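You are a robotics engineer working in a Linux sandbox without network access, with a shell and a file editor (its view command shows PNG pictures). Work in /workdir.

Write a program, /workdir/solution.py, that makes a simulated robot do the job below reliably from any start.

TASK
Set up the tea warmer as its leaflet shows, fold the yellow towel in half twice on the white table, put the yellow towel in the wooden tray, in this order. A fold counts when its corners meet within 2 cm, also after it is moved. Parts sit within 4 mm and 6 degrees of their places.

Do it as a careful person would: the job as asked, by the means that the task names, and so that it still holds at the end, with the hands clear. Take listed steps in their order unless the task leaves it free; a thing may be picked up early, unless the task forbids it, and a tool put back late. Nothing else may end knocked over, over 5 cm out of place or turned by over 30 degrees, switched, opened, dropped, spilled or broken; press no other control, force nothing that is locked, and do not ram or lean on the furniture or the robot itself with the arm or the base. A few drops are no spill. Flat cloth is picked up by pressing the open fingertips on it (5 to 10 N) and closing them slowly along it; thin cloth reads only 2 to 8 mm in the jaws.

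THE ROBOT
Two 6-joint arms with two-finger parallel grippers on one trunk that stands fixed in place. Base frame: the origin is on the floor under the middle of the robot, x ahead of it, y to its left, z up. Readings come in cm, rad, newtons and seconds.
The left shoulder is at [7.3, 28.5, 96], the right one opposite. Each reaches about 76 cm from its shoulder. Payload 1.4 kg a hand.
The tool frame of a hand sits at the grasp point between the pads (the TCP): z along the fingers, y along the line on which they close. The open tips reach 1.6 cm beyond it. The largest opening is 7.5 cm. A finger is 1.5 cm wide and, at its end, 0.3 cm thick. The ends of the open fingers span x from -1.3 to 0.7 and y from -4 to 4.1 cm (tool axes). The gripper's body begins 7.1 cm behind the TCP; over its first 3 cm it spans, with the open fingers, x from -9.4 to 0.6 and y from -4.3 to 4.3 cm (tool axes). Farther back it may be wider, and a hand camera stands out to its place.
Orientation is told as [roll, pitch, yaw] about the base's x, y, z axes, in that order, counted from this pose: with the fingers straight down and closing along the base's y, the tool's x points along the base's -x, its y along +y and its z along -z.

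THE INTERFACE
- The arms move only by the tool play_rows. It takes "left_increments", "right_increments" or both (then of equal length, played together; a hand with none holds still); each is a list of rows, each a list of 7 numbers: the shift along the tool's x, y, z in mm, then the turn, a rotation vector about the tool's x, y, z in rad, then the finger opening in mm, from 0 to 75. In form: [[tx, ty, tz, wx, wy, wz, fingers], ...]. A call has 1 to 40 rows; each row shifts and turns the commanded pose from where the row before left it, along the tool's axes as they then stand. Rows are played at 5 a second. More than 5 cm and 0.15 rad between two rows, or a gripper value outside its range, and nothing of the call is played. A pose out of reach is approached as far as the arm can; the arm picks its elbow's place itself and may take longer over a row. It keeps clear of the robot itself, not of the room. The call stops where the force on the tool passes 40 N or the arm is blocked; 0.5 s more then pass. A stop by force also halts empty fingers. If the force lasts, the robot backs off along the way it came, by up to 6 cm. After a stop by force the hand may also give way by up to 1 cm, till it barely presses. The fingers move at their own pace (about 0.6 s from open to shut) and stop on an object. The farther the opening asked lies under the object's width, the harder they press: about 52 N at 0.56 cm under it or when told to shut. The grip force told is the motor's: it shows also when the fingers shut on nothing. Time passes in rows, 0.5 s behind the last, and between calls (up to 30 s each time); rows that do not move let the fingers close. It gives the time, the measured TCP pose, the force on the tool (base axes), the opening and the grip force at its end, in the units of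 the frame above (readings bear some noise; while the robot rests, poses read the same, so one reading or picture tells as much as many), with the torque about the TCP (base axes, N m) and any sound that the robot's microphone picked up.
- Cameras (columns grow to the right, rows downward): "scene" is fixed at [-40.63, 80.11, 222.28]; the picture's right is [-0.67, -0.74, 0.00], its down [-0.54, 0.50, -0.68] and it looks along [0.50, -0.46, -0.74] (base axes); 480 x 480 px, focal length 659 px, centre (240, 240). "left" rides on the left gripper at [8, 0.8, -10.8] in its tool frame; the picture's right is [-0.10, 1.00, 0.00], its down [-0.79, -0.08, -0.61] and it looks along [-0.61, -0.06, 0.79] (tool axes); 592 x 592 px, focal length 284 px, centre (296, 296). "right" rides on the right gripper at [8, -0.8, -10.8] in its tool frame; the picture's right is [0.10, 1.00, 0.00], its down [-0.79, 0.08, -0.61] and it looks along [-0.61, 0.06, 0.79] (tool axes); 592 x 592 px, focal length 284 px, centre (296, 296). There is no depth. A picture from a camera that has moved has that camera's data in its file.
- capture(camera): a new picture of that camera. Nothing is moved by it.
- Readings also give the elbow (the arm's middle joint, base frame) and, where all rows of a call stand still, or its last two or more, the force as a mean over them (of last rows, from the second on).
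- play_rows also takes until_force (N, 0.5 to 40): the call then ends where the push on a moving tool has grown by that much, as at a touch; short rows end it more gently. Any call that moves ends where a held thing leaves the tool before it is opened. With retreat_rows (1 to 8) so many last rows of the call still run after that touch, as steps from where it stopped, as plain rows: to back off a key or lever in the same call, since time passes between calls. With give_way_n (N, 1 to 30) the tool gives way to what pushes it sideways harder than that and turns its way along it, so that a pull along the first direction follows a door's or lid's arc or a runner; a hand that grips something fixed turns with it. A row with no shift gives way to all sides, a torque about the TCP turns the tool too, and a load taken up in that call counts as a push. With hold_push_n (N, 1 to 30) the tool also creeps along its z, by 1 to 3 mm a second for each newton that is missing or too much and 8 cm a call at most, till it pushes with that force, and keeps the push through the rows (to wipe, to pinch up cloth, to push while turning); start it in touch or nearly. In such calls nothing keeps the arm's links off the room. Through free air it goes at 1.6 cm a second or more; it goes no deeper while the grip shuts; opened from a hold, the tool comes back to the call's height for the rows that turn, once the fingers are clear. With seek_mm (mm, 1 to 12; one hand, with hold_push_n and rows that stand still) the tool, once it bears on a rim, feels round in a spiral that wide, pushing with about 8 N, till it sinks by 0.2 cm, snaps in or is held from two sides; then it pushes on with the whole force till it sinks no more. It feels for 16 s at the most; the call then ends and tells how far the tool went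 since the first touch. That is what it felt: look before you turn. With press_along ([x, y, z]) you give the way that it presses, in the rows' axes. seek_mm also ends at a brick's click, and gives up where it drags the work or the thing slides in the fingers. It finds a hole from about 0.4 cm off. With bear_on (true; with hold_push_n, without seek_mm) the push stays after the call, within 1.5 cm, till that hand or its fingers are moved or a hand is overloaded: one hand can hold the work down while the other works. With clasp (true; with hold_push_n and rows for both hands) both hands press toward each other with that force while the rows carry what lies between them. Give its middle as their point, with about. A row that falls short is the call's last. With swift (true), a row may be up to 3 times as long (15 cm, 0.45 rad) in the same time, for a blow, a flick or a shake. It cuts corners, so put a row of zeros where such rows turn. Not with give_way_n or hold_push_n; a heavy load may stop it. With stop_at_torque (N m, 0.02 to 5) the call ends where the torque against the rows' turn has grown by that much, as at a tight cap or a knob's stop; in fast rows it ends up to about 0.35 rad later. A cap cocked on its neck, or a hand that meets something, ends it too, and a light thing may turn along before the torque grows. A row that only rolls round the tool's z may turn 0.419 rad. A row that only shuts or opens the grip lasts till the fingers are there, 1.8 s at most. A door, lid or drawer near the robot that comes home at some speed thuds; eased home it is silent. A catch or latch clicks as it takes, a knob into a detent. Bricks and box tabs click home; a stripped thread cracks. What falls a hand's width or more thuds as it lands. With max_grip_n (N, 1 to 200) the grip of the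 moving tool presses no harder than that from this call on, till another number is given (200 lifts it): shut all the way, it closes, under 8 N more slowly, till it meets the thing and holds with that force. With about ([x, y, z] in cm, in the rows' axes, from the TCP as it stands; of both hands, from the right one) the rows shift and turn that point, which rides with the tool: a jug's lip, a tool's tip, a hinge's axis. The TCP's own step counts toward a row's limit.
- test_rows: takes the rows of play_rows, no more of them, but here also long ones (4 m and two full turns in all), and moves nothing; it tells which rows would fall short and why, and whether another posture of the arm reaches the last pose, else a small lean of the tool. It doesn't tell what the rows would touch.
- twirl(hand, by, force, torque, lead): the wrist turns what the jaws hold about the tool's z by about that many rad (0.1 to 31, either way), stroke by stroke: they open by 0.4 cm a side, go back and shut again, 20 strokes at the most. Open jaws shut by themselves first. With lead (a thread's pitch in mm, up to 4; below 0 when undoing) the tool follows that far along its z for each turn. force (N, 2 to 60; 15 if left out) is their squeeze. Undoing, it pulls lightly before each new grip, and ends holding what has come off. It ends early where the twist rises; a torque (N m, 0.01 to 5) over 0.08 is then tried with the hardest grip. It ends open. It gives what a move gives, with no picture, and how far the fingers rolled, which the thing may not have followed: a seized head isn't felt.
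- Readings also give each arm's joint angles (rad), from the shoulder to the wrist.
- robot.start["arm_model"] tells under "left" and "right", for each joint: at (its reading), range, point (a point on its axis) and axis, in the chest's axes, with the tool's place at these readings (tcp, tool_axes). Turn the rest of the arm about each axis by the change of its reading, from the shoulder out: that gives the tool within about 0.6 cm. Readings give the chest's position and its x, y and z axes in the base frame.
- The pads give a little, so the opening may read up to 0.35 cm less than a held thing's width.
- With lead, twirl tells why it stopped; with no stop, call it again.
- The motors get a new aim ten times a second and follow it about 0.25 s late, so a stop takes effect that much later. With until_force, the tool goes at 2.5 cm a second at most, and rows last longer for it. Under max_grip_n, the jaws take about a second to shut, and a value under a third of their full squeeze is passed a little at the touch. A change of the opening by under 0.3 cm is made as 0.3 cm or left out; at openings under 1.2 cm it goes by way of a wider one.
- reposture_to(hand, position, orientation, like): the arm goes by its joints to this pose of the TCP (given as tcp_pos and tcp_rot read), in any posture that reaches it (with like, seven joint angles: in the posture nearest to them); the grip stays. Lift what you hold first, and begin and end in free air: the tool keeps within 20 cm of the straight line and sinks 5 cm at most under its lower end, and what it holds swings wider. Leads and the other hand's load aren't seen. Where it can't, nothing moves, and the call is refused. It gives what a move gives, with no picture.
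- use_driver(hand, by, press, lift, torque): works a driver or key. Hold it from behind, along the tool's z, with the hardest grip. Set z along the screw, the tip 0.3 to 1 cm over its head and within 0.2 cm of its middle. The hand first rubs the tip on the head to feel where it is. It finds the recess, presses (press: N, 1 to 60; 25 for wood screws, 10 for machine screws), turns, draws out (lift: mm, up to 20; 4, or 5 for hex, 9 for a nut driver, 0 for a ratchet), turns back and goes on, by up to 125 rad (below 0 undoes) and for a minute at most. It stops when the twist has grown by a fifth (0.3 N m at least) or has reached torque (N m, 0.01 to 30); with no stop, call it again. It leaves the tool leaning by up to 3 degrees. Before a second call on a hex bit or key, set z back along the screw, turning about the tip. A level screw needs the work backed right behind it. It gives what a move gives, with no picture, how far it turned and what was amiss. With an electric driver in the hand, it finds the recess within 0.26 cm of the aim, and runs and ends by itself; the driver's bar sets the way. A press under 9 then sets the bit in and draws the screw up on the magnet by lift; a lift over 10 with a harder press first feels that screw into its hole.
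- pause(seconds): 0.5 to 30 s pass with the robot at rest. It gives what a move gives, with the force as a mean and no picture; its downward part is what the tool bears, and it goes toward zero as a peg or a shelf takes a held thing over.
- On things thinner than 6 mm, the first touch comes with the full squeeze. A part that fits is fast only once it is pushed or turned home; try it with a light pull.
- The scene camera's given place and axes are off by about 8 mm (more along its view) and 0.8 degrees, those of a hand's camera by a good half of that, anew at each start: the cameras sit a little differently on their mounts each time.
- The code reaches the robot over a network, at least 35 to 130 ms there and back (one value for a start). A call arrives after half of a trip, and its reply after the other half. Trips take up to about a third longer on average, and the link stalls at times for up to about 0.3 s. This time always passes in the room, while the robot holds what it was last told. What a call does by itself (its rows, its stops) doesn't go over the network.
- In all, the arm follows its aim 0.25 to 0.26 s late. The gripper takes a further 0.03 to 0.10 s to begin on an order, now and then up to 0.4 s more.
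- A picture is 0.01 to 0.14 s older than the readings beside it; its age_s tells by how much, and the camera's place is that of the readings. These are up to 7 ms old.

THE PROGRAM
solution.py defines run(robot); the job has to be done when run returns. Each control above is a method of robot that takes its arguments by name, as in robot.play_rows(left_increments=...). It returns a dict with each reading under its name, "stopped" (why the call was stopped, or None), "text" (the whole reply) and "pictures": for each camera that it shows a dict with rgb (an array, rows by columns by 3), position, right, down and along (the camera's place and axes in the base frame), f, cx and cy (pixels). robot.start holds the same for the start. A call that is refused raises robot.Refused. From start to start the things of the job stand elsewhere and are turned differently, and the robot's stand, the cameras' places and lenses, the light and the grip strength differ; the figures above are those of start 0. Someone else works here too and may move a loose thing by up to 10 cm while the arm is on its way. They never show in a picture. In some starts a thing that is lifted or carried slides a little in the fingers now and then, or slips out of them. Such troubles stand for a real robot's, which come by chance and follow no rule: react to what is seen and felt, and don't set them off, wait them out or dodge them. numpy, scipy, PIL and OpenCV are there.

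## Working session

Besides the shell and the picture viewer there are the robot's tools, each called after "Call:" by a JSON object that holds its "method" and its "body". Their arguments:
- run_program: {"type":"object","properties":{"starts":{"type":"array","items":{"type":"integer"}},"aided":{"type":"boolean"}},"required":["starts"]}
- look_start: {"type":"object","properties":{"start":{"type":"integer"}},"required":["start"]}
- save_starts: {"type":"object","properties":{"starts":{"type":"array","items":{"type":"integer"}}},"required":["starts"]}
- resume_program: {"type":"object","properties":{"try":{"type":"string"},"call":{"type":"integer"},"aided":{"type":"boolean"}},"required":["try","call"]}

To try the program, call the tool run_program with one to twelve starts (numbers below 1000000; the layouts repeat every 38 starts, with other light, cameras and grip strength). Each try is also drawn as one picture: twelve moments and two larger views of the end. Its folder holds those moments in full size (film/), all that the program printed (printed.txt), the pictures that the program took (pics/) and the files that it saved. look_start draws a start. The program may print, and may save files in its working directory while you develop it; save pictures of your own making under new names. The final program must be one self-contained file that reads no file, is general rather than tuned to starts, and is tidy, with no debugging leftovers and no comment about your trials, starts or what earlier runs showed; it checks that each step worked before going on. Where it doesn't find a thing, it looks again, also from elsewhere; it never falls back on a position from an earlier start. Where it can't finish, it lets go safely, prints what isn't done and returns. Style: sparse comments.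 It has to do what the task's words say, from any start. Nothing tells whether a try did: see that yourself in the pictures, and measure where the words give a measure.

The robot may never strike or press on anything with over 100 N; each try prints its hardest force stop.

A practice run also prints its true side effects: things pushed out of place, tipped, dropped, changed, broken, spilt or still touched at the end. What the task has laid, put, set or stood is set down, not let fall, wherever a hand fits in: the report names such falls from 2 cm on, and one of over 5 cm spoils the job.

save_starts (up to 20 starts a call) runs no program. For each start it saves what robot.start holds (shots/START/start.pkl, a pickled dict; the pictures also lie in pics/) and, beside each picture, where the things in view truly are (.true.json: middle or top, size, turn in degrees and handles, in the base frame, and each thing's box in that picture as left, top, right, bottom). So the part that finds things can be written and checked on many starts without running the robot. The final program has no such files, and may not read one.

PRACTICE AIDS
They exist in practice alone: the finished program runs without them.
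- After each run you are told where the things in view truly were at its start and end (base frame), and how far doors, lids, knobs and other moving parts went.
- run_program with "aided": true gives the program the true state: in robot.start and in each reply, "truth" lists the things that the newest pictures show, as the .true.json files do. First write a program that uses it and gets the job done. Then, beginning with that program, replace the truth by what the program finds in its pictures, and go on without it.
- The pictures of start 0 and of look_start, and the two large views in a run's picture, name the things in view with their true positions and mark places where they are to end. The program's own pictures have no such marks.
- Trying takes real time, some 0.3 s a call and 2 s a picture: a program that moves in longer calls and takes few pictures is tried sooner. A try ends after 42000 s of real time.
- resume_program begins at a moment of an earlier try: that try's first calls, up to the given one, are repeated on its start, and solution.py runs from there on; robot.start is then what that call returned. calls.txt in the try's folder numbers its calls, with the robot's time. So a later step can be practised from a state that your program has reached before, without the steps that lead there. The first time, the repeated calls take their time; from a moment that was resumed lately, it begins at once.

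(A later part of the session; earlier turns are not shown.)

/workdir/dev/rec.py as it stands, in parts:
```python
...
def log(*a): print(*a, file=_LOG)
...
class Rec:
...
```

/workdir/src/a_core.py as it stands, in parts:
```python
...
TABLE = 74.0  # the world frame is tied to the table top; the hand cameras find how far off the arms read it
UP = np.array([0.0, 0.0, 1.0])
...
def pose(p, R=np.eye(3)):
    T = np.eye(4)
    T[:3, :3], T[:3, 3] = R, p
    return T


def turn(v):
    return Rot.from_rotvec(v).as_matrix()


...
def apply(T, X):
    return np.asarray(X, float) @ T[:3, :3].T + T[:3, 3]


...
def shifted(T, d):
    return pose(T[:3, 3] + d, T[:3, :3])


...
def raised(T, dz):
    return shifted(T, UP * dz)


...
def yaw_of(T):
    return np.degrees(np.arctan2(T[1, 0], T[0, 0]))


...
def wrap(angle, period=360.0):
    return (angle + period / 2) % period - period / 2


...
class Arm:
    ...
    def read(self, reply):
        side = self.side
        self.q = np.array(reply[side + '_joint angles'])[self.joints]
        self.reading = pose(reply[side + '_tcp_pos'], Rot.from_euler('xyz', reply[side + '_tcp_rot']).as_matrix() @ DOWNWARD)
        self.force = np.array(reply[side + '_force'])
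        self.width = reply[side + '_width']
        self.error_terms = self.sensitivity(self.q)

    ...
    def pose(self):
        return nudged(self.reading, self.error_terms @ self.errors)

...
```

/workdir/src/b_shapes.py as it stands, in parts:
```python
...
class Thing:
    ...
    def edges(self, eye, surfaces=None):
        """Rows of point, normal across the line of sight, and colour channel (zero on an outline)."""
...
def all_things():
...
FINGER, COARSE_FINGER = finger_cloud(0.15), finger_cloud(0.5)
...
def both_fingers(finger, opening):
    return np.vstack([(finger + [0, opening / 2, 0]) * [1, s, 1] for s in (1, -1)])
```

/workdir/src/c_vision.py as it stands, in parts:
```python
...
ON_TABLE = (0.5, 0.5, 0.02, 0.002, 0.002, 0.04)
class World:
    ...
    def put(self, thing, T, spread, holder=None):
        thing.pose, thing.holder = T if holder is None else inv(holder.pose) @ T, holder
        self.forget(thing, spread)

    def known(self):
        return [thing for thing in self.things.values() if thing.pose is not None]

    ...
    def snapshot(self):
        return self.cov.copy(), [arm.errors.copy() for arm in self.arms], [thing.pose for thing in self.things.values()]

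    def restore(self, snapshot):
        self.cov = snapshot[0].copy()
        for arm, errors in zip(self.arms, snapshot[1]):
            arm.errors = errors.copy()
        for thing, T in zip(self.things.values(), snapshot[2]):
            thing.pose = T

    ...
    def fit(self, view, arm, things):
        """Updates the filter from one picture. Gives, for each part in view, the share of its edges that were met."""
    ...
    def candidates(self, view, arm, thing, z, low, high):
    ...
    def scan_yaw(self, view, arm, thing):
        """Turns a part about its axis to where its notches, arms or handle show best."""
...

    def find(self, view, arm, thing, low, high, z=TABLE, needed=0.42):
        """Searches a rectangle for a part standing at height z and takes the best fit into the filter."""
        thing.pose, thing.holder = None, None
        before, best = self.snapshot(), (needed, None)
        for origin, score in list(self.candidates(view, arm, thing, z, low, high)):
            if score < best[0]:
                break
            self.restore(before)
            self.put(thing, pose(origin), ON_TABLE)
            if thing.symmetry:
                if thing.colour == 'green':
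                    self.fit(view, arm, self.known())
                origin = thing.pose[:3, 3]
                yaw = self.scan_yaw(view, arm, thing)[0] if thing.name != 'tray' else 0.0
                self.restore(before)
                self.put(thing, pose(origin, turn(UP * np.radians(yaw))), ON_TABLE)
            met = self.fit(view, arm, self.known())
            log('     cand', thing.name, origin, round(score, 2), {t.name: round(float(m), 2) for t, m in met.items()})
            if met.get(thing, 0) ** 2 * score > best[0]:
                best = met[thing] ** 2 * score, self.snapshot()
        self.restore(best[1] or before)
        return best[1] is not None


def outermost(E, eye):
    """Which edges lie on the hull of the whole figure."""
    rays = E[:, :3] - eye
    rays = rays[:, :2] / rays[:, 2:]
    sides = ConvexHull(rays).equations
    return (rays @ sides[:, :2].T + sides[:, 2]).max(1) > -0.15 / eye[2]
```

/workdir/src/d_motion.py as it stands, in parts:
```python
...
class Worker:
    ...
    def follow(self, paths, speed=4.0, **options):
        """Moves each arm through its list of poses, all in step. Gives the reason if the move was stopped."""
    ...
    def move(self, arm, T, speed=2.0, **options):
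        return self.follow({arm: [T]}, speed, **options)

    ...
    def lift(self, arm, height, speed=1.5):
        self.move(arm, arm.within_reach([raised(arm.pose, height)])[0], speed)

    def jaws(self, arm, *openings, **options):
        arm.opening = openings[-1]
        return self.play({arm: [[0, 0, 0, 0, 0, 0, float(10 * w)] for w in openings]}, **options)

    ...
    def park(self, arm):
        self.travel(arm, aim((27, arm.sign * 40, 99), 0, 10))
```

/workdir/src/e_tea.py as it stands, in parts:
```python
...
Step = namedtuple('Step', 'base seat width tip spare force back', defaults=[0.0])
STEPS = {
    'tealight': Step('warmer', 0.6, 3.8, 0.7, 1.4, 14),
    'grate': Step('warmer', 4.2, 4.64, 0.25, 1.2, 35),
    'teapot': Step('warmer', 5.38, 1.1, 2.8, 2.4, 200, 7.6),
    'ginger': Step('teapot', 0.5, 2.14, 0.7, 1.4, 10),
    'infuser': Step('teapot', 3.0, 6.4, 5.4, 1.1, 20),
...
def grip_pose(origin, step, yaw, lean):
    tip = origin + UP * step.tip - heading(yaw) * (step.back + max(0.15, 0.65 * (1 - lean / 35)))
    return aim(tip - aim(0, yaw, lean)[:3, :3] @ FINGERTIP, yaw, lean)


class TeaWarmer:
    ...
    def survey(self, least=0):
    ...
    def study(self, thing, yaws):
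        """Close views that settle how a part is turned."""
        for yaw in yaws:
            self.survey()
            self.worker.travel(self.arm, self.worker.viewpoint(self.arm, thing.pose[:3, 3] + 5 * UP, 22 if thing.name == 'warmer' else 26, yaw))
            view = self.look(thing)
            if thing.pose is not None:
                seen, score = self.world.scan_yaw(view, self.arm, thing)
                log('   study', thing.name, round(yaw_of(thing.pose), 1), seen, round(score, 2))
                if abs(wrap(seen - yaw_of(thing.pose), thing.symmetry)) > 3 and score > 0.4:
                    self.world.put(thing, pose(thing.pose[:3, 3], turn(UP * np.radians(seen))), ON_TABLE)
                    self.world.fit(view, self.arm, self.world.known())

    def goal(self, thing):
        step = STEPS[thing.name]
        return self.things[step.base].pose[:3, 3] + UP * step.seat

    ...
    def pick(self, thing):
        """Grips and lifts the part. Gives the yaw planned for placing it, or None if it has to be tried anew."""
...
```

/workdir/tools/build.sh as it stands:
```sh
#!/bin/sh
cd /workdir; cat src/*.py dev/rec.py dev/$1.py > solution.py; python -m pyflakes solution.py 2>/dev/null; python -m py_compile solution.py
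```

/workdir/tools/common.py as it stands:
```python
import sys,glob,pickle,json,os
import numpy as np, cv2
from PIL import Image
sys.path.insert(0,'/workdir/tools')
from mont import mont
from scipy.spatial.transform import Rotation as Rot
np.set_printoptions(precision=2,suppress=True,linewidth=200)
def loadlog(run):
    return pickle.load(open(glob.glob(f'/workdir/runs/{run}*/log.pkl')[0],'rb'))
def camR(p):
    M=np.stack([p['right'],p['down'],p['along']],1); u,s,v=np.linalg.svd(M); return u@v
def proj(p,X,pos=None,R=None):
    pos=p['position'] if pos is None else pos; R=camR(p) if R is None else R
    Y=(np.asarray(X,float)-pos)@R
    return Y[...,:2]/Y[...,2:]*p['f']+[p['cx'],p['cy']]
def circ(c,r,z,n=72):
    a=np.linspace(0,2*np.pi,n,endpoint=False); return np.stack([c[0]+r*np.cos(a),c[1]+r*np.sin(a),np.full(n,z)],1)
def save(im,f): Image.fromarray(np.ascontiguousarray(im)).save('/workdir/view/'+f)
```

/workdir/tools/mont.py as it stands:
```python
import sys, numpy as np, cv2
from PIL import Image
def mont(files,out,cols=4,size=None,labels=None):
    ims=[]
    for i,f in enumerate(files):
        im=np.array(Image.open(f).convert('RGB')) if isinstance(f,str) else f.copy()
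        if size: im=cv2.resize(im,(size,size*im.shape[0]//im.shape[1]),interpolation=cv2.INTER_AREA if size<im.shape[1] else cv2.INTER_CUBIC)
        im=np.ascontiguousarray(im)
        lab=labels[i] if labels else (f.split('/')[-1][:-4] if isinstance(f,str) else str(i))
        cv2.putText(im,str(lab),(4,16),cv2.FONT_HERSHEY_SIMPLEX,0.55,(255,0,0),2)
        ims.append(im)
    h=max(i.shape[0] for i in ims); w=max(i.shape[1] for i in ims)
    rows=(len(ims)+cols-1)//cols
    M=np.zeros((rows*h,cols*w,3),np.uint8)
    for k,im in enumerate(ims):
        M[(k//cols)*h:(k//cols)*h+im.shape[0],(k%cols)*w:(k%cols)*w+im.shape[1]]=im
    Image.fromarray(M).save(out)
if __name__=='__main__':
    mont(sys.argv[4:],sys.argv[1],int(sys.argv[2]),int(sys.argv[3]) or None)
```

```bash
cd /workdir && R=runs/012_start8; python tools/mont.py view/m.png 3 500 $R/ov_{075,077,135,139,141,143,145,154,160}.jpg; python - <<'E'
import pickle,numpy as np
f=open('/workdir/runs/012_start8/rec.pkl','rb'); st=pickle.load(f); n=0; last={}
while True:
    try: name,k,r=pickle.load(f)
    except EOFError: break
    n+=1
    for t in r.get('truth') or []:
        if t['name'] in('green teapot','steel infuser','ginger piece','green tea warmer','cross grate'):
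            v=(tuple(t['centre']),t['yaw'],t['tilt'])
            if last.get(t['name'])!=v and n>58 and n<167: print(n,t['name'],v)
            last[t['name']]=v
E
```

```text
72 green teapot ((58.5, -51.8, 78.6), -179.0, 2)
73 green teapot ((58.2, -51.6, 78.9), -178.0, 7)
74 green teapot ((58.4, -51.7, 79.0), -178.0, 9)
76 cross grate ((58.9, -29.4, 78.8), -45.0, 0)
76 green teapot ((58.9, -30.1, 84.9), -136.0, 12)
76 steel infuser ((57.8, -38.2, 77.0), -71.0, 0)
78 green teapot ((59.1, -29.3, 84.4), -135.0, 8)
80 green teapot ((59.1, -29.4, 84.3), -135.0, 6)
81 green teapot ((59.2, -29.4, 84.2), -135.0, 6)
82 green teapot ((59.2, -29.5, 84.2), -135.0, 6)
84 green teapot ((59.2, -29.5, 84.1), -135.0, 5)
85 green teapot ((59.1, -29.5, 84.1), -134.0, 5)
86 green teapot ((59.0, -29.5, 84.1), -134.0, 5)
88 green teapot ((59.0, -29.5, 84.2), -133.0, 5)
92 green teapot ((59.1, -29.6, 84.1), -132.0, 5)
93 green teapot ((59.1, -29.6, 84.1), -132.0, 4)
96 green teapot ((59.0, -29.7, 84.0), -132.0, 3)
98 green teapot ((58.8, -29.8, 83.8), -132.0, 0)
100 green teapot ((58.7, -29.7, 83.8), -134.0, 0)
120 ginger piece ((39.8, -36.9, 74.8), -100.0, 0)
122 ginger piece ((39.6, -36.8, 76.4), -100.0, 0)
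124 ginger piece ((58.9, -29.8, 91.9), -100.0, 1)
126 ginger piece ((58.6, -29.6, 89.5), -100.0, 1)
128 ginger piece ((58.9, -29.7, 89.5), -100.0, 2)
129 ginger piece ((58.8, -29.6, 89.1), -100.0, 2)
130 ginger piece ((58.8, -29.6, 89.3), -100.0, 2)
132 ginger piece ((58.9, -29.6, 89.5), -100.0, 2)
134 ginger piece ((59.0, -29.7, 86.1), -100.0, 3)
136 ginger piece ((61.1, -31.8, 80.7), -174.0, 180)
142 green teapot ((58.8, -29.4, 83.8), -134.0, 0)
142 ginger piece ((61.2, -31.5, 80.7), -174.0, 180)
144 green teapot ((59.0, -27.5, 83.8), -143.0, 0)
144 ginger piece ((61.0, -30.2, 80.7), 176.0, 180)
147 green teapot ((59.1, -27.3, 83.8), -142.0, 0)
147 ginger piece ((61.1, -30.0, 80.7), 177.0, 180)
149 steel infuser ((57.7, -38.1, 77.0), -72.0, 1)
151 steel infuser ((56.9, -38.0, 77.6), -72.0, 2)
153 steel infuser ((58.8, -29.3, 93.7), -91.0, 0)
155 steel infuser ((58.9, -29.3, 92.0), -92.0, 0)
157 steel infuser ((58.8, -29.5, 91.6), -92.0, 0)
159 steel infuser ((58.9, -29.6, 91.6), -92.0, 0)
161 steel infuser ((59.1, -29.6, 91.3), -92.0, 1)
163 steel infuser ((59.0, -29.6, 91.2), -92.0, 0)
```

View /workdir/view/m.png

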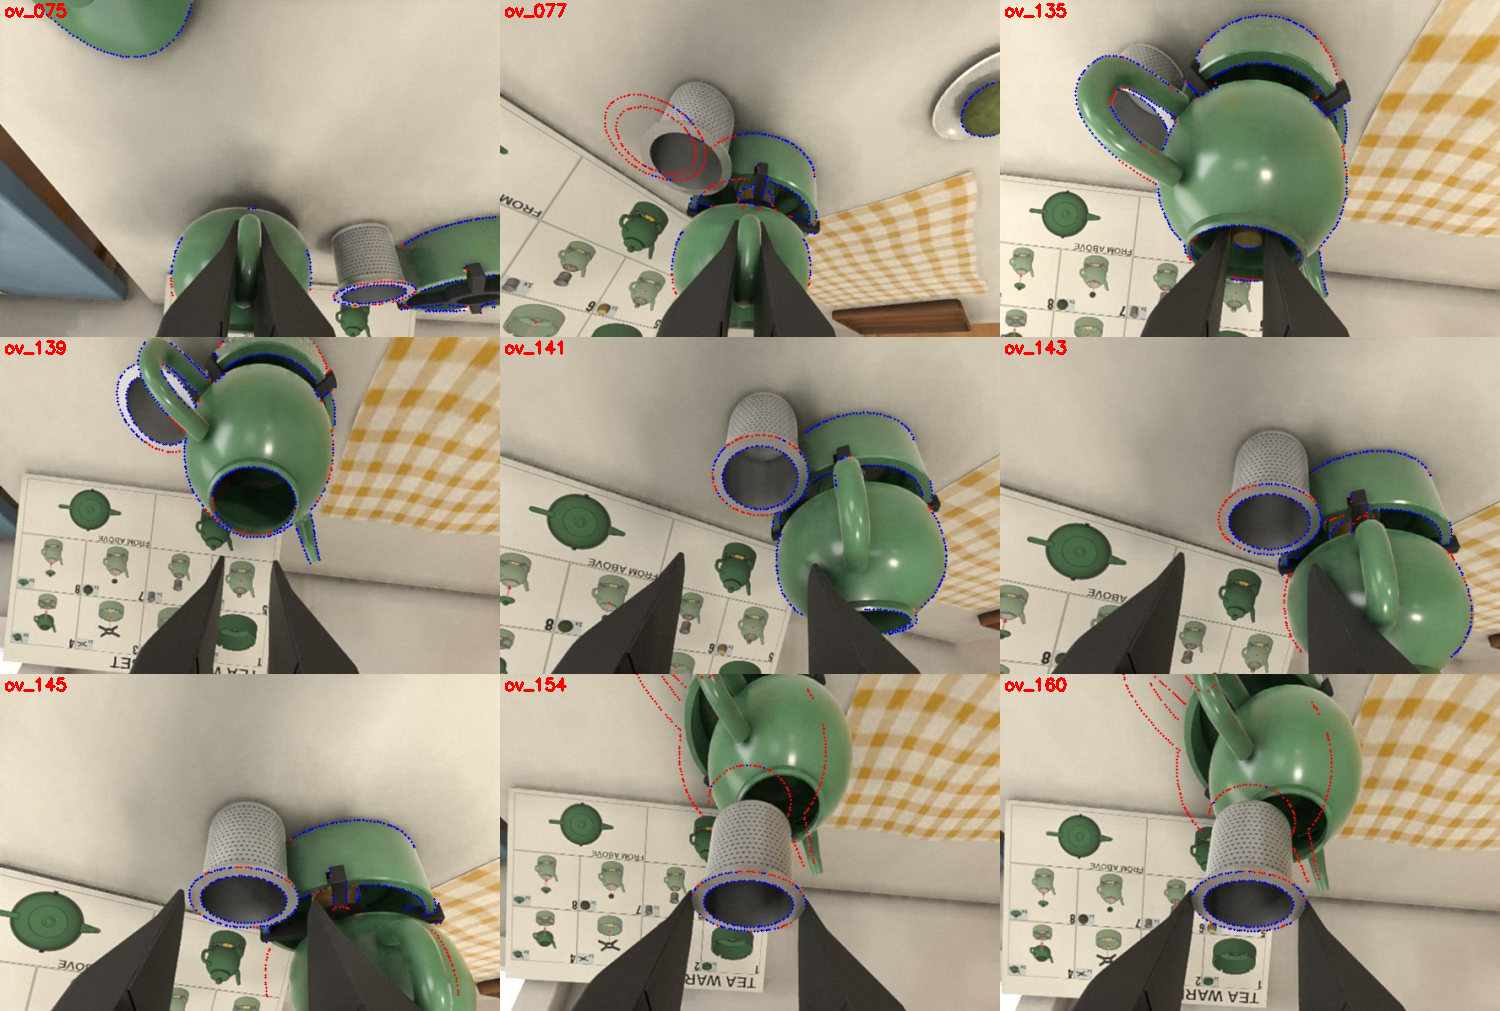

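```bash
cd /workdir && cat > dev/x4.py <<'E'
def run(robot):
    robot = Rec(robot)
    try:
        w = Worker(robot); a = w.right; w.park(w.left)
        tea = TeaWarmer(w); tea.survey(3); pot = w.things['teapot']
        def tr(tag):
            t = robot.truth['green teapot']; log('   T', tag, t['centre'], t['yaw'], 'tilt', t['tilt'], 'handlean', round(np.degrees(np.arcsin(a.pose[0, 2])), 1), 'z', round(a.pose[2, 3], 2), 'w', a.width)
        for width, tip, back, lean in [(1.1, 2.8, 7.6, 25), (1.1, 2.8, 6.7, 38), (1.1, 5.0, 6.7, 30), (1.1, 5.6, 6.0, 35), (1.1, 3.2, 8.8, 5), (1.1, 4.5, 8.0, 15), (1.1, 2.2, 6.4, 50), (6.56, 7.9, 0, 12), (6.56, 7.9, 0, 25)]:
            STEPS['teapot'] = Step('warmer', 5.38, width, tip, 2.4 if back else .94, 200, back)
            log('   T ==', width, tip, back, lean)
            tea.study(pot, (0,))
            tea.plan = lambda thing: (wrap(yaw_of(thing.pose) + 180), 0, lean)
            if tea.pick(pot) is None: continue
            P = a.pose; tr('lift')
            w.move(a, raised(P, 3), 1.); tr('up')
            w.follow({a: [shifted(P, [-3, -2, 3]), shifted(P, [0, 0, 6]), raised(P, 3)]}, 2.5); tr('wave')
            robot.pause(seconds=3); w.jaws(a, 0); tr('wait')
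            w.move(a, raised(P, -2.3), .6); w.move(a, raised(P, -2.3), .6); tr('down')
            w.jaws(a, *[min(7.5, width + 1.5)] * 2); a.load = 0; pot.pose = pot.holder = None
            w.lift(a, 8)
    except Exception:
        log(traceback.format_exc()); print(traceback.format_exc()[-150:])
E
tools/build.sh x4
```

```text
(no output)
```

Call:
{"method": "run_program", "body": {"starts": [17], "aided": true}}

```text
start 17: the program ran to its end; ended at 331 s after 230 calls; force stops 0; side effects: none; picture: runs/013_start17/film.png
truly, at the start (base frame, cm): green tea warmer middle [49.0, -24.5, 76.5], turned -45.0 degrees; tealight middle [36.2, -28.6, 74.8], turned -100.0 degrees; cross grate middle [31.8, -36.2, 74.6], turned -49.0 degrees; green teapot middle [48.9, -47.0, 78.4], turned 180.0 degrees; ginger piece middle [40.6, -36.6, 74.8], turned -94.0 degrees; steel infuser middle [48.0, -35.9, 77.0], turned -90.0 degrees; blooming tea ball middle [34.3, -20.2, 76.0], turned -91.0 degrees; green teapot lid middle [34.2, -53.6, 75.9], turned -82.0 degrees; yellow towel middle [46.5, 2.9, 74.1], its own corners [[30.4, 21.2, 74.2], [31.6, -15.0, 74.3], [61.7, -14.9, 74.1], [60.5, 21.4, 74.1]], 100% lying open; white table top [51.5, -8.0, 74.0], turned -90.0 degrees; towel tray top [49.0, 33.2, 74.5], turned 2.0 degrees; little dish middle [34.3, -20.2, 74.6], turned -91.0 degrees; wooden tray middle [49.0, 33.2, 75.2], turned 2.0 degrees; teapot leaflet middle [68.9, -38.0, 85.4], turned -90.0 degrees
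truly, at the end (base frame, cm): green tea warmer middle [49.0, -24.5, 76.5], turned -45.0 degrees; tealight middle [36.2, -28.6, 74.8], turned -100.0 degrees; cross grate middle [31.8, -36.2, 74.6], turned -49.0 degrees; green teapot middle [52.2, -50.5, 78.4], turned 174.0 degrees; ginger piece middle [40.6, -36.6, 74.8], turned -94.0 degrees; steel infuser middle [48.0, -35.9, 77.0], turned -90.0 degrees; blooming tea ball middle [34.3, -20.2, 76.0], turned -91.0 degrees; green teapot lid middle [34.2, -53.6, 75.9], turned -82.0 degrees; yellow towel middle [46.5, 2.9, 74.1], its own corners [[30.4, 21.2, 74.2], [31.6, -15.0, 74.3], [61.7, -14.9, 74.1], [60.5, 21.4, 74.1]], 100% lying open; white table top [51.5, -8.0, 74.0], turned -90.0 degrees; towel tray top [49.0, 33.2, 74.5], turned 2.0 degrees; teapot leaflet middle [68.9, -38.0, 85.4], turned -90.0 degrees; little dish middle [34.3, -20.2, 74.6], turned -91.0 degrees; wooden tray middle [49.0, 33.2, 75.2], turned 2.0 degrees; lower tree half middle [40.5, -76.1, 78.7], turned -90.0 degrees; gingerbread gable middle [50.5, -80.5, 79.7], turned -90.0 degrees
```

```bash
cd /workdir && grep -E "^   T |gripped|at grip|Error" runs/013_start17/dev.txt | cut -c1-150
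```

```text
   T == 1.1 2.8 7.6 25
   at grip [ 0.22 -0.08 -0.05]
   gripped 1.06
   T lift [48.9, -47.1, 79.3] 179.0 tilt 8 handlean 24.7 z 80.37 w 1.1
   T up [48.8, -47.1, 82.2] 179.0 tilt 8 handlean 25.1 z 83.26 w 1.1
   T wave [48.9, -47.5, 82.9] 179.0 tilt 8 handlean 25.3 z 83.91 w 1.1
   T wait [48.9, -47.5, 82.8] 179.0 tilt 8 handlean 25.3 z 83.88 w 1.1
   T down [50.0, -47.8, 78.5] 178.0 tilt 2 handlean 27.4 z 78.6 w 1.06
   T == 1.1 2.8 6.7 38
   at grip [-0.16 -0.   -0.04]
   gripped 1.06
   T lift [50.1, -47.7, 79.1] 178.0 tilt 11 handlean 37.5 z 80.42 w 1.06
   T up [49.2, -47.4, 79.9] 179.0 tilt 23 handlean 36.0 z 82.7 w 1.06
   T wave [50.0, -48.1, 81.3] 178.0 tilt 22 handlean 37.9 z 83.88 w 1.06
   T wait [50.0, -48.1, 81.3] 178.0 tilt 22 handlean 37.9 z 83.9 w 1.06
   T down [50.9, -48.5, 78.6] 177.0 tilt 2 handlean 39.8 z 78.64 w 1.06
   T == 1.1 5.0 6.7 30
   at grip [ 0.05 -0.01  0.08]
   gripped 1.1
   T lift [50.0, -48.5, 79.2] 177.0 tilt 12 handlean 29.1 z 82.53 w 1.06
   T up [49.7, -48.4, 81.8] 176.0 tilt 15 handlean 29.3 z 85.42 w 1.06
   T wave [49.7, -48.7, 82.4] 177.0 tilt 15 handlean 29.6 z 86.01 w 1.06
   T wait [49.7, -48.7, 82.4] 177.0 tilt 15 handlean 29.5 z 86.0 w 1.06
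   T down [51.2, -49.3, 78.5] 176.0 tilt 1 handlean 30.3 z 80.62 w 1.1
   T == 1.1 5.6 6.0 35
   at grip [ 0.02 -0.04  0.06]
   gripped 1.14
   T lift [51.1, -49.4, 80.3] 174.0 tilt 0 handlean 34.1 z 83.03 w 1.14
   T up [51.0, -49.4, 83.2] 174.0 tilt 0 handlean 34.3 z 85.96 w 1.14
   T wave [51.2, -49.7, 84.1] 174.0 tilt 0 handlean 34.6 z 86.64 w 1.14
   T wait [51.2, -49.7, 84.1] 174.0 tilt 0 handlean 34.6 z 86.65 w 1.14
   T down [51.5, -49.7, 78.5] 174.0 tilt 1 handlean 35.1 z 81.02 w 1.14
   T == 1.1 3.2 8.8 5
   at grip [ 0.01 -0.04 -0.06]
   gripped 1.14
   T lift [51.5, -49.8, 80.5] 174.0 tilt 0 handlean 4.9 z 80.87 w 1.14
   T up [51.4, -49.7, 83.3] 174.0 tilt 0 handlean 4.9 z 83.69 w 1.14
   T wave [51.6, -49.9, 84.2] 174.0 tilt 0 handlean 5.2 z 84.43 w 1.14
   T wait [51.6, -49.9, 84.2] 174.0 tilt 0 handlean 5.4 z 84.45 w 1.14
   T down [51.7, -49.9, 78.4] 174.0 tilt 0 handlean 5.2 z 78.73 w 1.14
   T == 1.1 4.5 8.0 15
   at grip [ 0.05  0.14 -0.02]
   gripped 1.1
   T lift [51.5, -49.9, 79.6] 174.0 tilt 5 handlean 14.3 z 81.99 w 1.1
   T up [51.3, -49.9, 82.4] 174.0 tilt 6 handlean 14.3 z 84.96 w 1.1
   T wave [51.5, -50.1, 83.1] 174.0 tilt 6 handlean 14.8 z 85.53 w 1.1
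   T wait [51.5, -50.1, 83.0] 174.0 tilt 6 handlean 14.8 z 85.53 w 1.1
   T down [52.3, -50.5, 78.5] 174.0 tilt 1 handlean 16.0 z 80.24 w 1.1
   T == 1.1 2.2 6.4 50
   at grip [ 7.33  4.56 -5.53]
   gripped 0.0
   T == 6.56 7.9 0 12
   at grip [-2.29 -9.65 -4.82]
   gripped 0.0
   T == 6.56 7.9 0 25
   at grip [ -2.23 -10.26  -4.64]
   gripped 0.0
```

```bash
cd /workdir && awk '/T == 1.1 2.2/,0' runs/013_start17/dev.txt | grep -v -E "capture|met|cand" | cut -c1-220 | head -40; python - <<'E'
import pickle,numpy as np
f=open('/workdir/runs/013_start17/rec.pkl','rb'); st=pickle.load(f); n=0
print(st['arm_model']['right']['range'])
while True:
    try: name,k,r=pickle.load(f)
    except EOFError: break
    n+=1
    if name=='play_rows' and n in (168,170,172,174,176,178): print(n,r['right_joint angles'], r['text'][:400].replace('\n',' | '))
E
```

```text
   T == 1.1 2.2 6.4 50
  #156 t196 r n8 [ 36.09 -35.7   98.94] [  0. -14.  -3.] F [-1.4, 0.0, -1.0] w 2.58 0.0    1.6s
   travel right [ 36. -36.  99.] 0 height 99.0 miss [ 0.06  0.18 -0.13]
  #158 t200 r n8 [ 51.94 -49.74  94.34] [ -0. -14. -19.] F [-1.0, 1.1, 0.2] w 2.58 0.0    2.1s
   travel right [ 51.49 -50.65  93.91] -15 height 99.2 miss [ 0.01  0.13 -0.47]
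   study teapot 171.8 352.0 0.69
  #160 t206 r n40 [ 57.27 -50.36  93.83] [  29.   -5. -143.] F [1.4, 0.6, 0.3] w 3.5 0.0    4.0s
   travel right [ 59.1  -52.47  83.7 ] 169 height 94.6 miss [  2.35  -0.51 -10.3 ]
  #162 t207 r n27 [ 57.11 -50.38  93.85] [  29.   -6. -143.] F [0.3, 0.1, -0.5] w 3.5 0.0    0.7s
  #164 t208 r n28 [ 57.13 -50.54  94.02] [  29.   -5. -143.] F [2.4, 0.6, 0.5] w 3.5 0.1    0.7s
  #166 t208 r n28 [ 57.11 -50.56  93.99] [  29.   -6. -143.] F [1.2, -0.5, 0.5] w 3.5 0.0    0.7s
  #167 t214 r n40 [ 56.97 -54.32  89.61] [  19.  -15. -145.] F [-2.3, 0.7, 0.5] w 3.5 0.1    4.2s
  #168 t215 r n6 [ 56.85 -54.27  89.2 ] [  18.  -15. -145.] F [0.2, 0.2, 1.1] w 3.5 0.2    0.9s
  #169 t222 r n39 [ 54.46 -55.72  85.65] [  14.  -19. -145.] F [0.9, -0.3, 0.1] w 3.5 0.1    5.2s
  #170 t228 r n36 [ 53.2  -56.47  84.08] [  11.  -21. -146.] F [2.1, -0.9, -1.2] w 3.5 0.1    4.1s
  #171 t230 r n35 [ 52.86 -56.64  83.67] [  11.  -21. -146.] F [0.0, 0.3, -0.1] w 3.5 0.0    2.4s
  #173 t231 r n34 [ 52.85 -56.68  83.76] [  11.  -21. -146.] F [-0.6, 0.0, -0.1] w 3.5 0.1    0.7s
  #174 t232 r n34 [ 52.78 -56.72  83.58] [  10.  -21. -146.] F [0.8, 0.9, 0.0] w 3.5 0.2    0.8s
  #175 t233 r n34 [ 52.66 -56.8   83.48] [  10.  -21. -146.] F [1.5, 1.1, -0.1] w 3.5 0.1    0.9s
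  #176 t234 r n34 [ 52.63 -56.9   83.43] [  10.  -21. -146.] F [0.5, -0.6, -0.2] w 3.5 0.2    1.0s
   at grip [ 7.33  4.56 -5.53]
  #177 t236 r n3 [ 52.6  -56.92  83.43] [  10.  -21. -146.] F [-1.1, 0.3, 0.4] w 0.0 39.8 {'max_grip_n': 200}   1.0s
   gripped 0.0
  #178 t236 r n1 [ 52.6  -56.9   83.42] [  10.  -21. -146.] F [-0.6, 0.7, 0.0] w 3.5 0.0    0.7s
  #179 t239 r n9 [ 52.41 -56.98  86.91] [  42.   -2. -153.] F [0.1, -0.1, -0.1] w 3.5 0.1    1.8s
   T == 6.56 7.9 0 12
  #180 t246 r n34 [ 51.77 -49.78  93.99] [  0. -14.  -4.] F [0.0, -0.3, -0.8] w 3.5 0.0    4.7s
   travel right [ 51.56 -50.89  93.91] 0 height 93.9 miss [ 0.04 -0.03 -0.14]
   study teapot -8.4 352.0 0.64
  #182 t252 r n40 [ 52.05 -50.7   93.69] [-43.  28.  83.] F [0.8, -0.1, -0.6] w 7.49 0.1    3.7s
  #183 t253 r n2 [ 52.26 -50.22  93.38] [-42.  26.  84.] F [0.9, 0.3, 0.2] w 7.49 0.0    0.6s
   travel right [ 52.12 -51.5   89.56] 168 height 94.2 miss [-0.04 -0.64 -4.09]
  #185 t260 r n34 [ 53.59 -47.21  92.19] [-28.  19.  95.] F [0.2, 0.2, -0.4] w 7.49 0.1    4.8s
  #187 t261 r n30 [ 53.68 -47.02  92.15] [-28.  19.  95.] F [-1.4, -0.4, 1.4] w 7.49 0.1    0.7s
  #189 t262 r n29 [ 53.73 -46.9   92.19] [-28.  19.  95.] F [-0.4, 0.7, 0.3] w 7.49 0.0    0.7s
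  #190 t271 r n40 [ 54.19 -43.08  89.41] [-14.  12. 104.] F [0.9, 0.3, 0.1] w 7.49 0.0    5.5s
  #191 t273 r n9 [ 54.22 -42.13  88.81] [-11.  11. 105.] F [-0.8, 0.1, -0.9] w 7.49 0.1    1.5s
  #192 t274 r n40 [ 54.3  -42.04  88.68] [-11.  11. 105.] F [-0.9, 1.0, 0.2] w 7.49 0.0    0.8s
  #193 t275 r n1 [ 54.21 -41.83  88.66] [-10.  11. 106.] F [-1.1, 0.7, -0.4] w 7.49 0.0    0.5s
  #194 t276 r n40 [ 54.2  -41.85  88.55] [-10.  10. 106.] F [0.1, 0.7, 0.0] w 7.49 0.1    0.8s
[[-2.58309, 3.01942], [-1.53589, 2.05949], [0.0, 0.0], [0.03491, 3.05433], [-1.53589, 1.53589], [0.03491, 3.10669], [-2.05949, 2.05949]]
168 [-0.398, 1.169, 0.0, 0.379, 1.445, 1.957, 2.053] clock: 215.2 | left_tcp_pos: [26.94, 40.08, 98.94] | left_tcp_rot: [0.0, -0.171, 0.003] | left_force: [0.1, 0.1, -0.6] | left_wrist_torque: [0.01, 0.0, -0.01] | left_width: 7.49 | left_finger_force: 0.0 | left_joint angles: [-0.422, -0.141, 0.0, 1.902, 1.225, 1.501, -0.412] | left_elbow: [4.41, 29.29, 122.1] | right_tcp_pos: [56.85, -54.27, 89.2] | right_tcp_rot: [0.321, -0.263, -2.524] | right_force: [0.2, 0.2, 1.1] | r
170 [-0.456, 1.271, 0.0, 0.363, 1.511, 1.976, 2.053] clock: 227.7 | left_tcp_pos: [26.94, 40.08, 98.94] | left_tcp_rot: [0.0, -0.171, 0.003] | left_force: [-0.1, 0.7, 0.3] | left_wrist_torque: [0.0, -0.01, 0.0] | left_width: 7.49 | left_finger_force: 0.0 | left_joint angles: [-0.422, -0.141, 0.0, 1.902, 1.225, 1.501, -0.412] | left_elbow: [4.41, 29.29, 122.1] | right_tcp_pos: [53.2, -56.47, 84.08] | right_tcp_rot: [0.194, -0.358, -2.543] | right_force: [2.1, -0.9, -1.2] | 
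174 [-0.463, 1.267, 0.0, 0.387, 1.503, 1.977, 2.054] clock: 231.9 | left_tcp_pos: [26.94, 40.08, 98.94] | left_tcp_rot: [0.0, -0.171, 0.003] | left_force: [-0.1, 0.2, -0.4] | left_wrist_torque: [0.0, 0.0, 0.0] | left_width: 7.49 | left_finger_force: 0.1 | left_joint angles: [-0.422, -0.141, 0.0, 1.902, 1.225, 1.501, -0.412] | left_elbow: [4.41, 29.29, 122.1] | right_tcp_pos: [52.78, -56.72, 83.58] | right_tcp_rot: [0.183, -0.365, -2.548] | right_force: [0.8, 0.9, 0.0] | ri
176 [-0.466, 1.265, 0.0, 0.394, 1.499, 1.977, 2.058] clock: 234.0 | left_tcp_pos: [26.94, 40.08, 98.94] | left_tcp_rot: [0.0, -0.171, 0.003] | left_force: [-0.3, 0.5, 0.8] | left_wrist_torque: [0.05, 0.03, -0.03] | left_width: 7.49 | left_finger_force: 0.0 | left_joint angles: [-0.422, -0.141, 0.0, 1.902, 1.225, 1.501, -0.412] | left_elbow: [4.41, 29.29, 122.1] | right_tcp_pos: [52.63, -56.9, 83.43] | right_tcp_rot: [0.181, -0.367, -2.554] | right_force: [0.5, -0.6, -0.2
178 [-0.468, 1.265, 0.0, 0.398, 1.499, 1.979, 2.056] clock: 236.4 | left_tcp_pos: [26.94, 40.08, 98.94] | left_tcp_rot: [0.0, -0.171, 0.003] | left_force: [-0.7, 0.1, 0.9] | left_mean force: [0.32, -0.03, 0.1] | left_wrist_torque: [-0.02, -0.04, 0.04] | left_width: 7.49 | left_finger_force: 0.1 | left_joint angles: [-0.422, -0.141, 0.0, 1.902, 1.225, 1.501, -0.412] | left_elbow: [4.41, 29.29, 122.1] | right_tcp_pos: [52.6, -56.9, 83.42] | right_tcp_rot: [0.18, -0.368, -2
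```

```bash
cd /workdir && python - <<'E'
p='src/c_vision.py'; s=open(p).read()
a=s.index("    def find(self"); b=s.index("def outermost")
s=s[:a]+'''    def best_of(self, view, arm, thing, poses, keep=False):
        """Fits the part from each of the poses and takes the one whose edges are met best."""
        before, fits = self.snapshot(), []
        for T in ([None] if keep else []) + poses:
            self.restore(before)
            if T is not None:
                self.put(thing, T, ON_TABLE)
            share = self.fit(view, arm, self.known()).get(thing, 0)
            fits.append(((share - 0.7) * len(view.edges.get(thing, ())) + 8 * (T is None), share, self.snapshot()))
        _, share, state = max(fits, key=lambda fit: fit[0])
        self.restore(state)
        return share

    def turns(self, view, arm, thing):
        """The poses that a scan round the part's axis suggests."""
        yaw = self.scan_yaw(view, arm, thing)[0] if thing.name != 'tray' else 0.0
        return [pose(thing.pose[:3, 3], turn(UP * np.radians(yaw + flip))) for flip in range(0, thing.symmetry, 180)]

    def find(self, view, arm, thing, low, high, z=TABLE, needed=0.42):
        """Searches a rectangle for a part standing at height z and takes the best fit into the filter."""
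        thing.pose, thing.holder = None, None
        before, best = self.snapshot(), (needed, None)
        for origin, score in list(self.candidates(view, arm, thing, z, low, high)):
            if score < best[0]:
                break
            self.restore(before)
            poses = [pose(origin)]
            if thing.symmetry:
                self.put(thing, poses[0], ON_TABLE)
                if thing.colour == 'green':
                    self.fit(view, arm, self.known())
                poses = self.turns(view, arm, thing)
                self.restore(before)
            share = self.best_of(view, arm, thing, poses)
            log('     cand', thing.name, origin, round(score, 2), round(share, 2))
            if share ** 2 * score > best[0]:
                best = share ** 2 * score, self.snapshot()
        self.restore(best[1] or before)
        return best[1] is not None


'''+s[b:]
open(p,'w').write(s)
p='src/e_tea.py'; s=open(p).read()
a=s.index("                seen, score = self.world.scan_yaw"); b=s.index("    def goal(")
s=s[:a]+'''                others = [T for T in self.world.turns(view, self.arm, thing) if abs(wrap(yaw_of(T) - yaw_of(thing.pose), thing.symmetry)) > 3]
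                if others:
                    self.world.best_of(view, self.arm, thing, others, keep=True)
                log('   study', thing.name, round(yaw_of(thing.pose), 1), [round(yaw_of(T), 1) for T in others])

'''+s[b:]
open(p,'w').write(s)
p='dev/x4.py'; s=open(p).read()
import re
s=re.sub(r"in \[\(1\.1, 2\.8, 7\.6, 25\).*\]:", "in [(1.1, 3.2, 8.5, 15), (1.1, 3.2, 9.0, 15), (1.1, 3.0, 8.4, 25), (1.1, 2.4, 8.4, 15), (1.1, 3.2, 8.3, 5), (1.1, 4.0, 8.8, 5), (1.1, 5.6, 6.3, 35), (1.1, 5.6, 6.2, 22), (1.1, 4.8, 6.3, 35), (1.1, 6.2, 5.8, 25), (6.56, 7.9, 0, 12), (6.56, 7.9, 0, 25)]:", s)
open(p,'w').write(s)
E
tools/build.sh x4
```

```text
(no output)
```

Call:
{"method": "run_program", "body": {"starts": [17], "aided": true}}

```text
start 17: the program ran to its end; ended at 398 s after 325 calls; force stops 0; side effects: none; picture: runs/014_start17/film.png
truly, at the start (base frame, cm): green tea warmer middle [49.0, -24.5, 76.5], turned -45.0 degrees; tealight middle [36.2, -28.6, 74.8], turned -100.0 degrees; cross grate middle [31.8, -36.2, 74.6], turned -49.0 degrees; green teapot middle [48.9, -47.0, 78.4], turned 180.0 degrees; ginger piece middle [40.6, -36.6, 74.8], turned -94.0 degrees; steel infuser middle [48.0, -35.9, 77.0], turned -90.0 degrees; blooming tea ball middle [34.3, -20.2, 76.0], turned -91.0 degrees; green teapot lid middle [34.2, -53.6, 75.9], turned -82.0 degrees; yellow towel middle [46.5, 2.9, 74.1], its own corners [[30.4, 21.2, 74.2], [31.6, -15.0, 74.3], [61.7, -14.9, 74.1], [60.5, 21.4, 74.1]], 100% lying open; white table top [51.5, -8.0, 74.0], turned -90.0 degrees; towel tray top [49.0, 33.2, 74.5], turned 2.0 degrees; little dish middle [34.3, -20.2, 74.6], turned -91.0 degrees; wooden tray middle [49.0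, 33.2, 75.2], turned 2.0 degrees; teapot leaflet middle [68.9, -38.0, 85.4], turned -90.0 degrees
truly, at the end (base frame, cm): green tea warmer middle [49.0, -24.5, 76.5], turned -45.0 degrees; tealight middle [36.2, -28.6, 74.8], turned -100.0 degrees; cross grate middle [31.8, -36.2, 74.6], turned -49.0 degrees; green teapot middle [55.8, -53.5, 78.8], turned 171.0 degrees; ginger piece middle [40.6, -36.6, 74.8], turned -94.0 degrees; steel infuser middle [48.0, -35.9, 77.0], turned -90.0 degrees; blooming tea ball middle [34.3, -20.2, 76.0], turned -91.0 degrees; green teapot lid middle [34.2, -53.6, 75.9], turned -82.0 degrees; yellow towel middle [46.5, 2.9, 74.1], its own corners [[30.4, 21.2, 74.2], [31.6, -15.0, 74.3], [61.7, -14.9, 74.1], [60.5, 21.4, 74.1]], 100% lying open; white table top [51.5, -8.0, 74.0], turned -90.0 degrees; towel tray top [49.0, 33.2, 74.5], turned 2.0 degrees; teapot leaflet middle [69.2, -38.0, 85.4], turned -89.0 degrees; gingerbread gable middle [50.5, -80.5, 79.7], turned -90.0 degrees; lower tree half middle [40.5, -76.1, 78.7], turned -90.0 degrees; gingerbread wall middle [45.5, -80.5, 78.4], turned -90.0 degrees; wooden tray middle [49.0, 33.2, 75.2], turned 2.0 degrees
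```

```bash
cd /workdir && grep -E "^   T (==|lift|wait)|gripped|at grip|Error" runs/014_start17/dev.txt | cut -c1-150
```

```text
   T == 1.1 3.2 8.5 15
   at grip [ 0.05 -0.07  0.02]
   gripped 1.14
   T lift [48.8, -46.9, 79.2] 180.0 tilt 8 handlean 15.0 z 80.87 w 1.14
   T wait [48.3, -47.1, 80.3] 180.0 tilt 25 handlean 15.3 z 84.36 w 1.14
   T == 1.1 3.2 9.0 15
   at grip [-0.08  0.09 -0.11]
   gripped 1.14
   T lift [50.0, -47.7, 80.2] 178.0 tilt 2 handlean 14.8 z 80.96 w 1.14
   T wait [50.1, -48.0, 82.9] 177.0 tilt 8 handlean 15.4 z 84.46 w 1.14
   T == 1.1 3.0 8.4 25
   at grip [-0.03 -0.1   0.04]
   gripped 1.1
   T lift [50.9, -48.4, 80.0] 176.0 tilt 3 handlean 24.4 z 80.61 w 1.1
   T wait [50.8, -48.7, 82.5] 175.0 tilt 10 handlean 25.0 z 84.2 w 1.1
   T == 1.1 2.4 8.4 15
   at grip [0.12 0.13 0.06]
   gripped 1.14
   T lift [52.1, -49.7, 79.1] 174.0 tilt 10 handlean 14.3 z 80.03 w 1.14
   T wait [51.2, -49.8, 80.1] 173.0 tilt 37 handlean 15.0 z 84.53 w 1.1
   T == 1.1 3.2 8.3 5
   at grip [0.07 0.05 0.13]
   gripped 1.14
   T lift [53.0, -50.5, 80.4] 173.0 tilt 0 handlean 4.8 z 80.82 w 1.14
   T wait [53.1, -50.8, 84.1] 173.0 tilt 0 handlean 5.1 z 84.42 w 1.14
   T == 1.1 4.0 8.8 5
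   at grip [ 0.04  0.02 -0.05]
   gripped 1.1
   T lift [52.9, -50.5, 79.0] 173.0 tilt 9 handlean 4.4 z 81.47 w 1.1
   T wait [52.0, -50.7, 79.9] 172.0 tilt 28 handlean 5.2 z 85.01 w 1.1
   T == 1.1 5.6 6.3 35
   at grip [ 0.04 -0.1   0.09]
   gripped 1.14
   T lift [52.9, -51.0, 80.3] 171.0 tilt 0 handlean 33.9 z 83.16 w 1.14
   T wait [53.1, -51.2, 84.1] 171.0 tilt 0 handlean 34.3 z 86.83 w 1.14
   T == 1.1 5.6 6.2 22
   at grip [-0.14  0.05 -0.01]
   gripped 1.14
   T lift [53.6, -51.2, 80.5] 171.0 tilt 0 handlean 21.4 z 83.26 w 1.14
   T wait [53.5, -51.4, 84.2] 171.0 tilt 1 handlean 21.9 z 86.85 w 1.14
   T == 1.1 4.8 6.3 35
   at grip [0.06 0.02 0.02]
   gripped 1.1
   T lift [53.8, -51.8, 80.3] 171.0 tilt 1 handlean 34.1 z 82.4 w 1.1
   T wait [53.7, -52.1, 84.1] 171.0 tilt 1 handlean 34.6 z 86.07 w 1.1
   T == 1.1 6.2 5.8 25
   at grip [0.   0.09 0.12]
   gripped 1.1
   T lift [54.3, -52.1, 80.2] 171.0 tilt 0 handlean 24.0 z 83.58 w 1.1
   T wait [54.3, -52.5, 83.9] 171.0 tilt 0 handlean 24.6 z 87.17 w 1.1
   T == 6.56 7.9 0 12
   at grip [ 1.34 -0.52 -0.48]
   gripped 6.38
   T lift [55.4, -52.7, 81.1] 171.0 tilt 6 handlean 18.0 z 86.66 w 6.38
   T wait [54.8, -53.1, 86.5] 170.0 tilt 6 handlean 17.9 z 92.1 w 6.38
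   T == 6.56 7.9 0 25
   at grip [-0.16 -0.03  0.01]
   gripped 6.38
   T lift [55.7, -53.3, 80.7] 171.0 tilt 6 handlean 24.9 z 86.14 w 6.38
   T wait [55.8, -53.4, 84.4] 171.0 tilt 7 handlean 25.6 z 89.85 w 6.38
```

```bash
cd /workdir && cat tools/dv.py && python - <<'E'
import sys; sys.path.insert(0,'tools')
from dv import *
th=all_things()
for name,base,w,tip in (('ginger','teapot',2.14,0.9),('ball','infuser',3.2,1.1)):
    st=STEPS[name]._replace(tip=tip)
    for lean in (5,15,20,25,30,40):
        row=[]
        for off in (0,.3,.6,.9,1.2,1.5):
            hs=np.arange(0,8,.1); F=both_fingers(FINGER[::2],w+.45)
            d=np.array([th[base].tree.query(apply(grip_pose(np.array([-off,0,st.seat+h]),st,0,lean),F))[0].min() for h in hs])
            row.append(hs[d<.25].max()+.1)
        print(name,lean,np.round(row,1))
E
```

```text
import sys,os; sys.path.insert(0,'/workdir/tools')
from common import *
import time
def log(*a): print(*a)
for _f in sorted(glob.glob('/workdir/src/*.py')): exec(compile(open(_f).read(),_f,'exec'))
NAMES={'green tea warmer':'warmer','tealight':'tealight','cross grate':'grate','green teapot':'teapot','ginger piece':'ginger','steel infuser':'infuser','blooming tea ball':'ball','green teapot lid':'lid','little dish':'dish'}
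def true_poses(truth):
    out={}
    for t in truth:
        if t['name'] in NAMES:
            n=NAMES[t['name']]; T=pose([*t['centre'][:2],74.42 if n=='ball' else 74.],turn(UP*np.radians(t['yaw'])))
            if n=='teapot': T=T@pose([-.18,0,0])
            out[n]=T
    return out
def shot_truth(s):
    out={}
    for f in glob.glob(f'/workdir/shots/{s}/pics/*.true.json'):
        for t in json.load(open(f))['things']: out[t['name']]=t
    return list(out.values())
def overlay(view,edges=None,s=1,rows=400):
    im=cv2.resize(view.rgb[:rows],None,fx=s,fy=s,interpolation=cv2.INTER_CUBIC)
    for th,E in (edges or view.edges).items():
        T=th.place; u,n,a=image_normals(view,apply(T,E[:,:3]),E[:,3:6]@T[:3,:3].T)
        e,b=edge_offsets(view.image,u,n,E[:,6:],np.full(len(E),3.)); ok=(b>.04)&(abs(e)<.6+1.5*np.hypot(.35,.025*norm(a,axis=1)))
        for q,k in zip(u,ok): cv2.circle(im,(int(q[0]*s),int(q[1]*s)),1,(0,0,255) if k else (255,0,0),-1)
    return im
ginger 5 [5.5 5.2 4.8 4.7 5.7 6.6]
ginger 15 [4.8 4.5 4.8 5.5 6.1 6.6]
ginger 20 [4.4 4.7 5.  5.7 6.2 6.7]
ginger 25 [4.7 5.  5.4 5.8 6.3 6.7]
ginger 30 [5.  5.2 5.7 6.  6.4 6.8]
ginger 40 [5.6 5.9 6.2 6.5 6.8 7. ]
ball 5 [4.2 4.8 5.  5.  5.  5. ]
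ball 15 [4.  4.1 5.  5.  5.  5. ]
ball 20 [4.  4.1 4.9 5.  5.  5. ]
ball 25 [4.1 4.1 4.5 5.  5.1 5. ]
ball 30 [4.1 4.1 4.5 5.  5.1 5. ]
ball 40 [4.2 4.4 4.6 5.  5.1 5.1]
```

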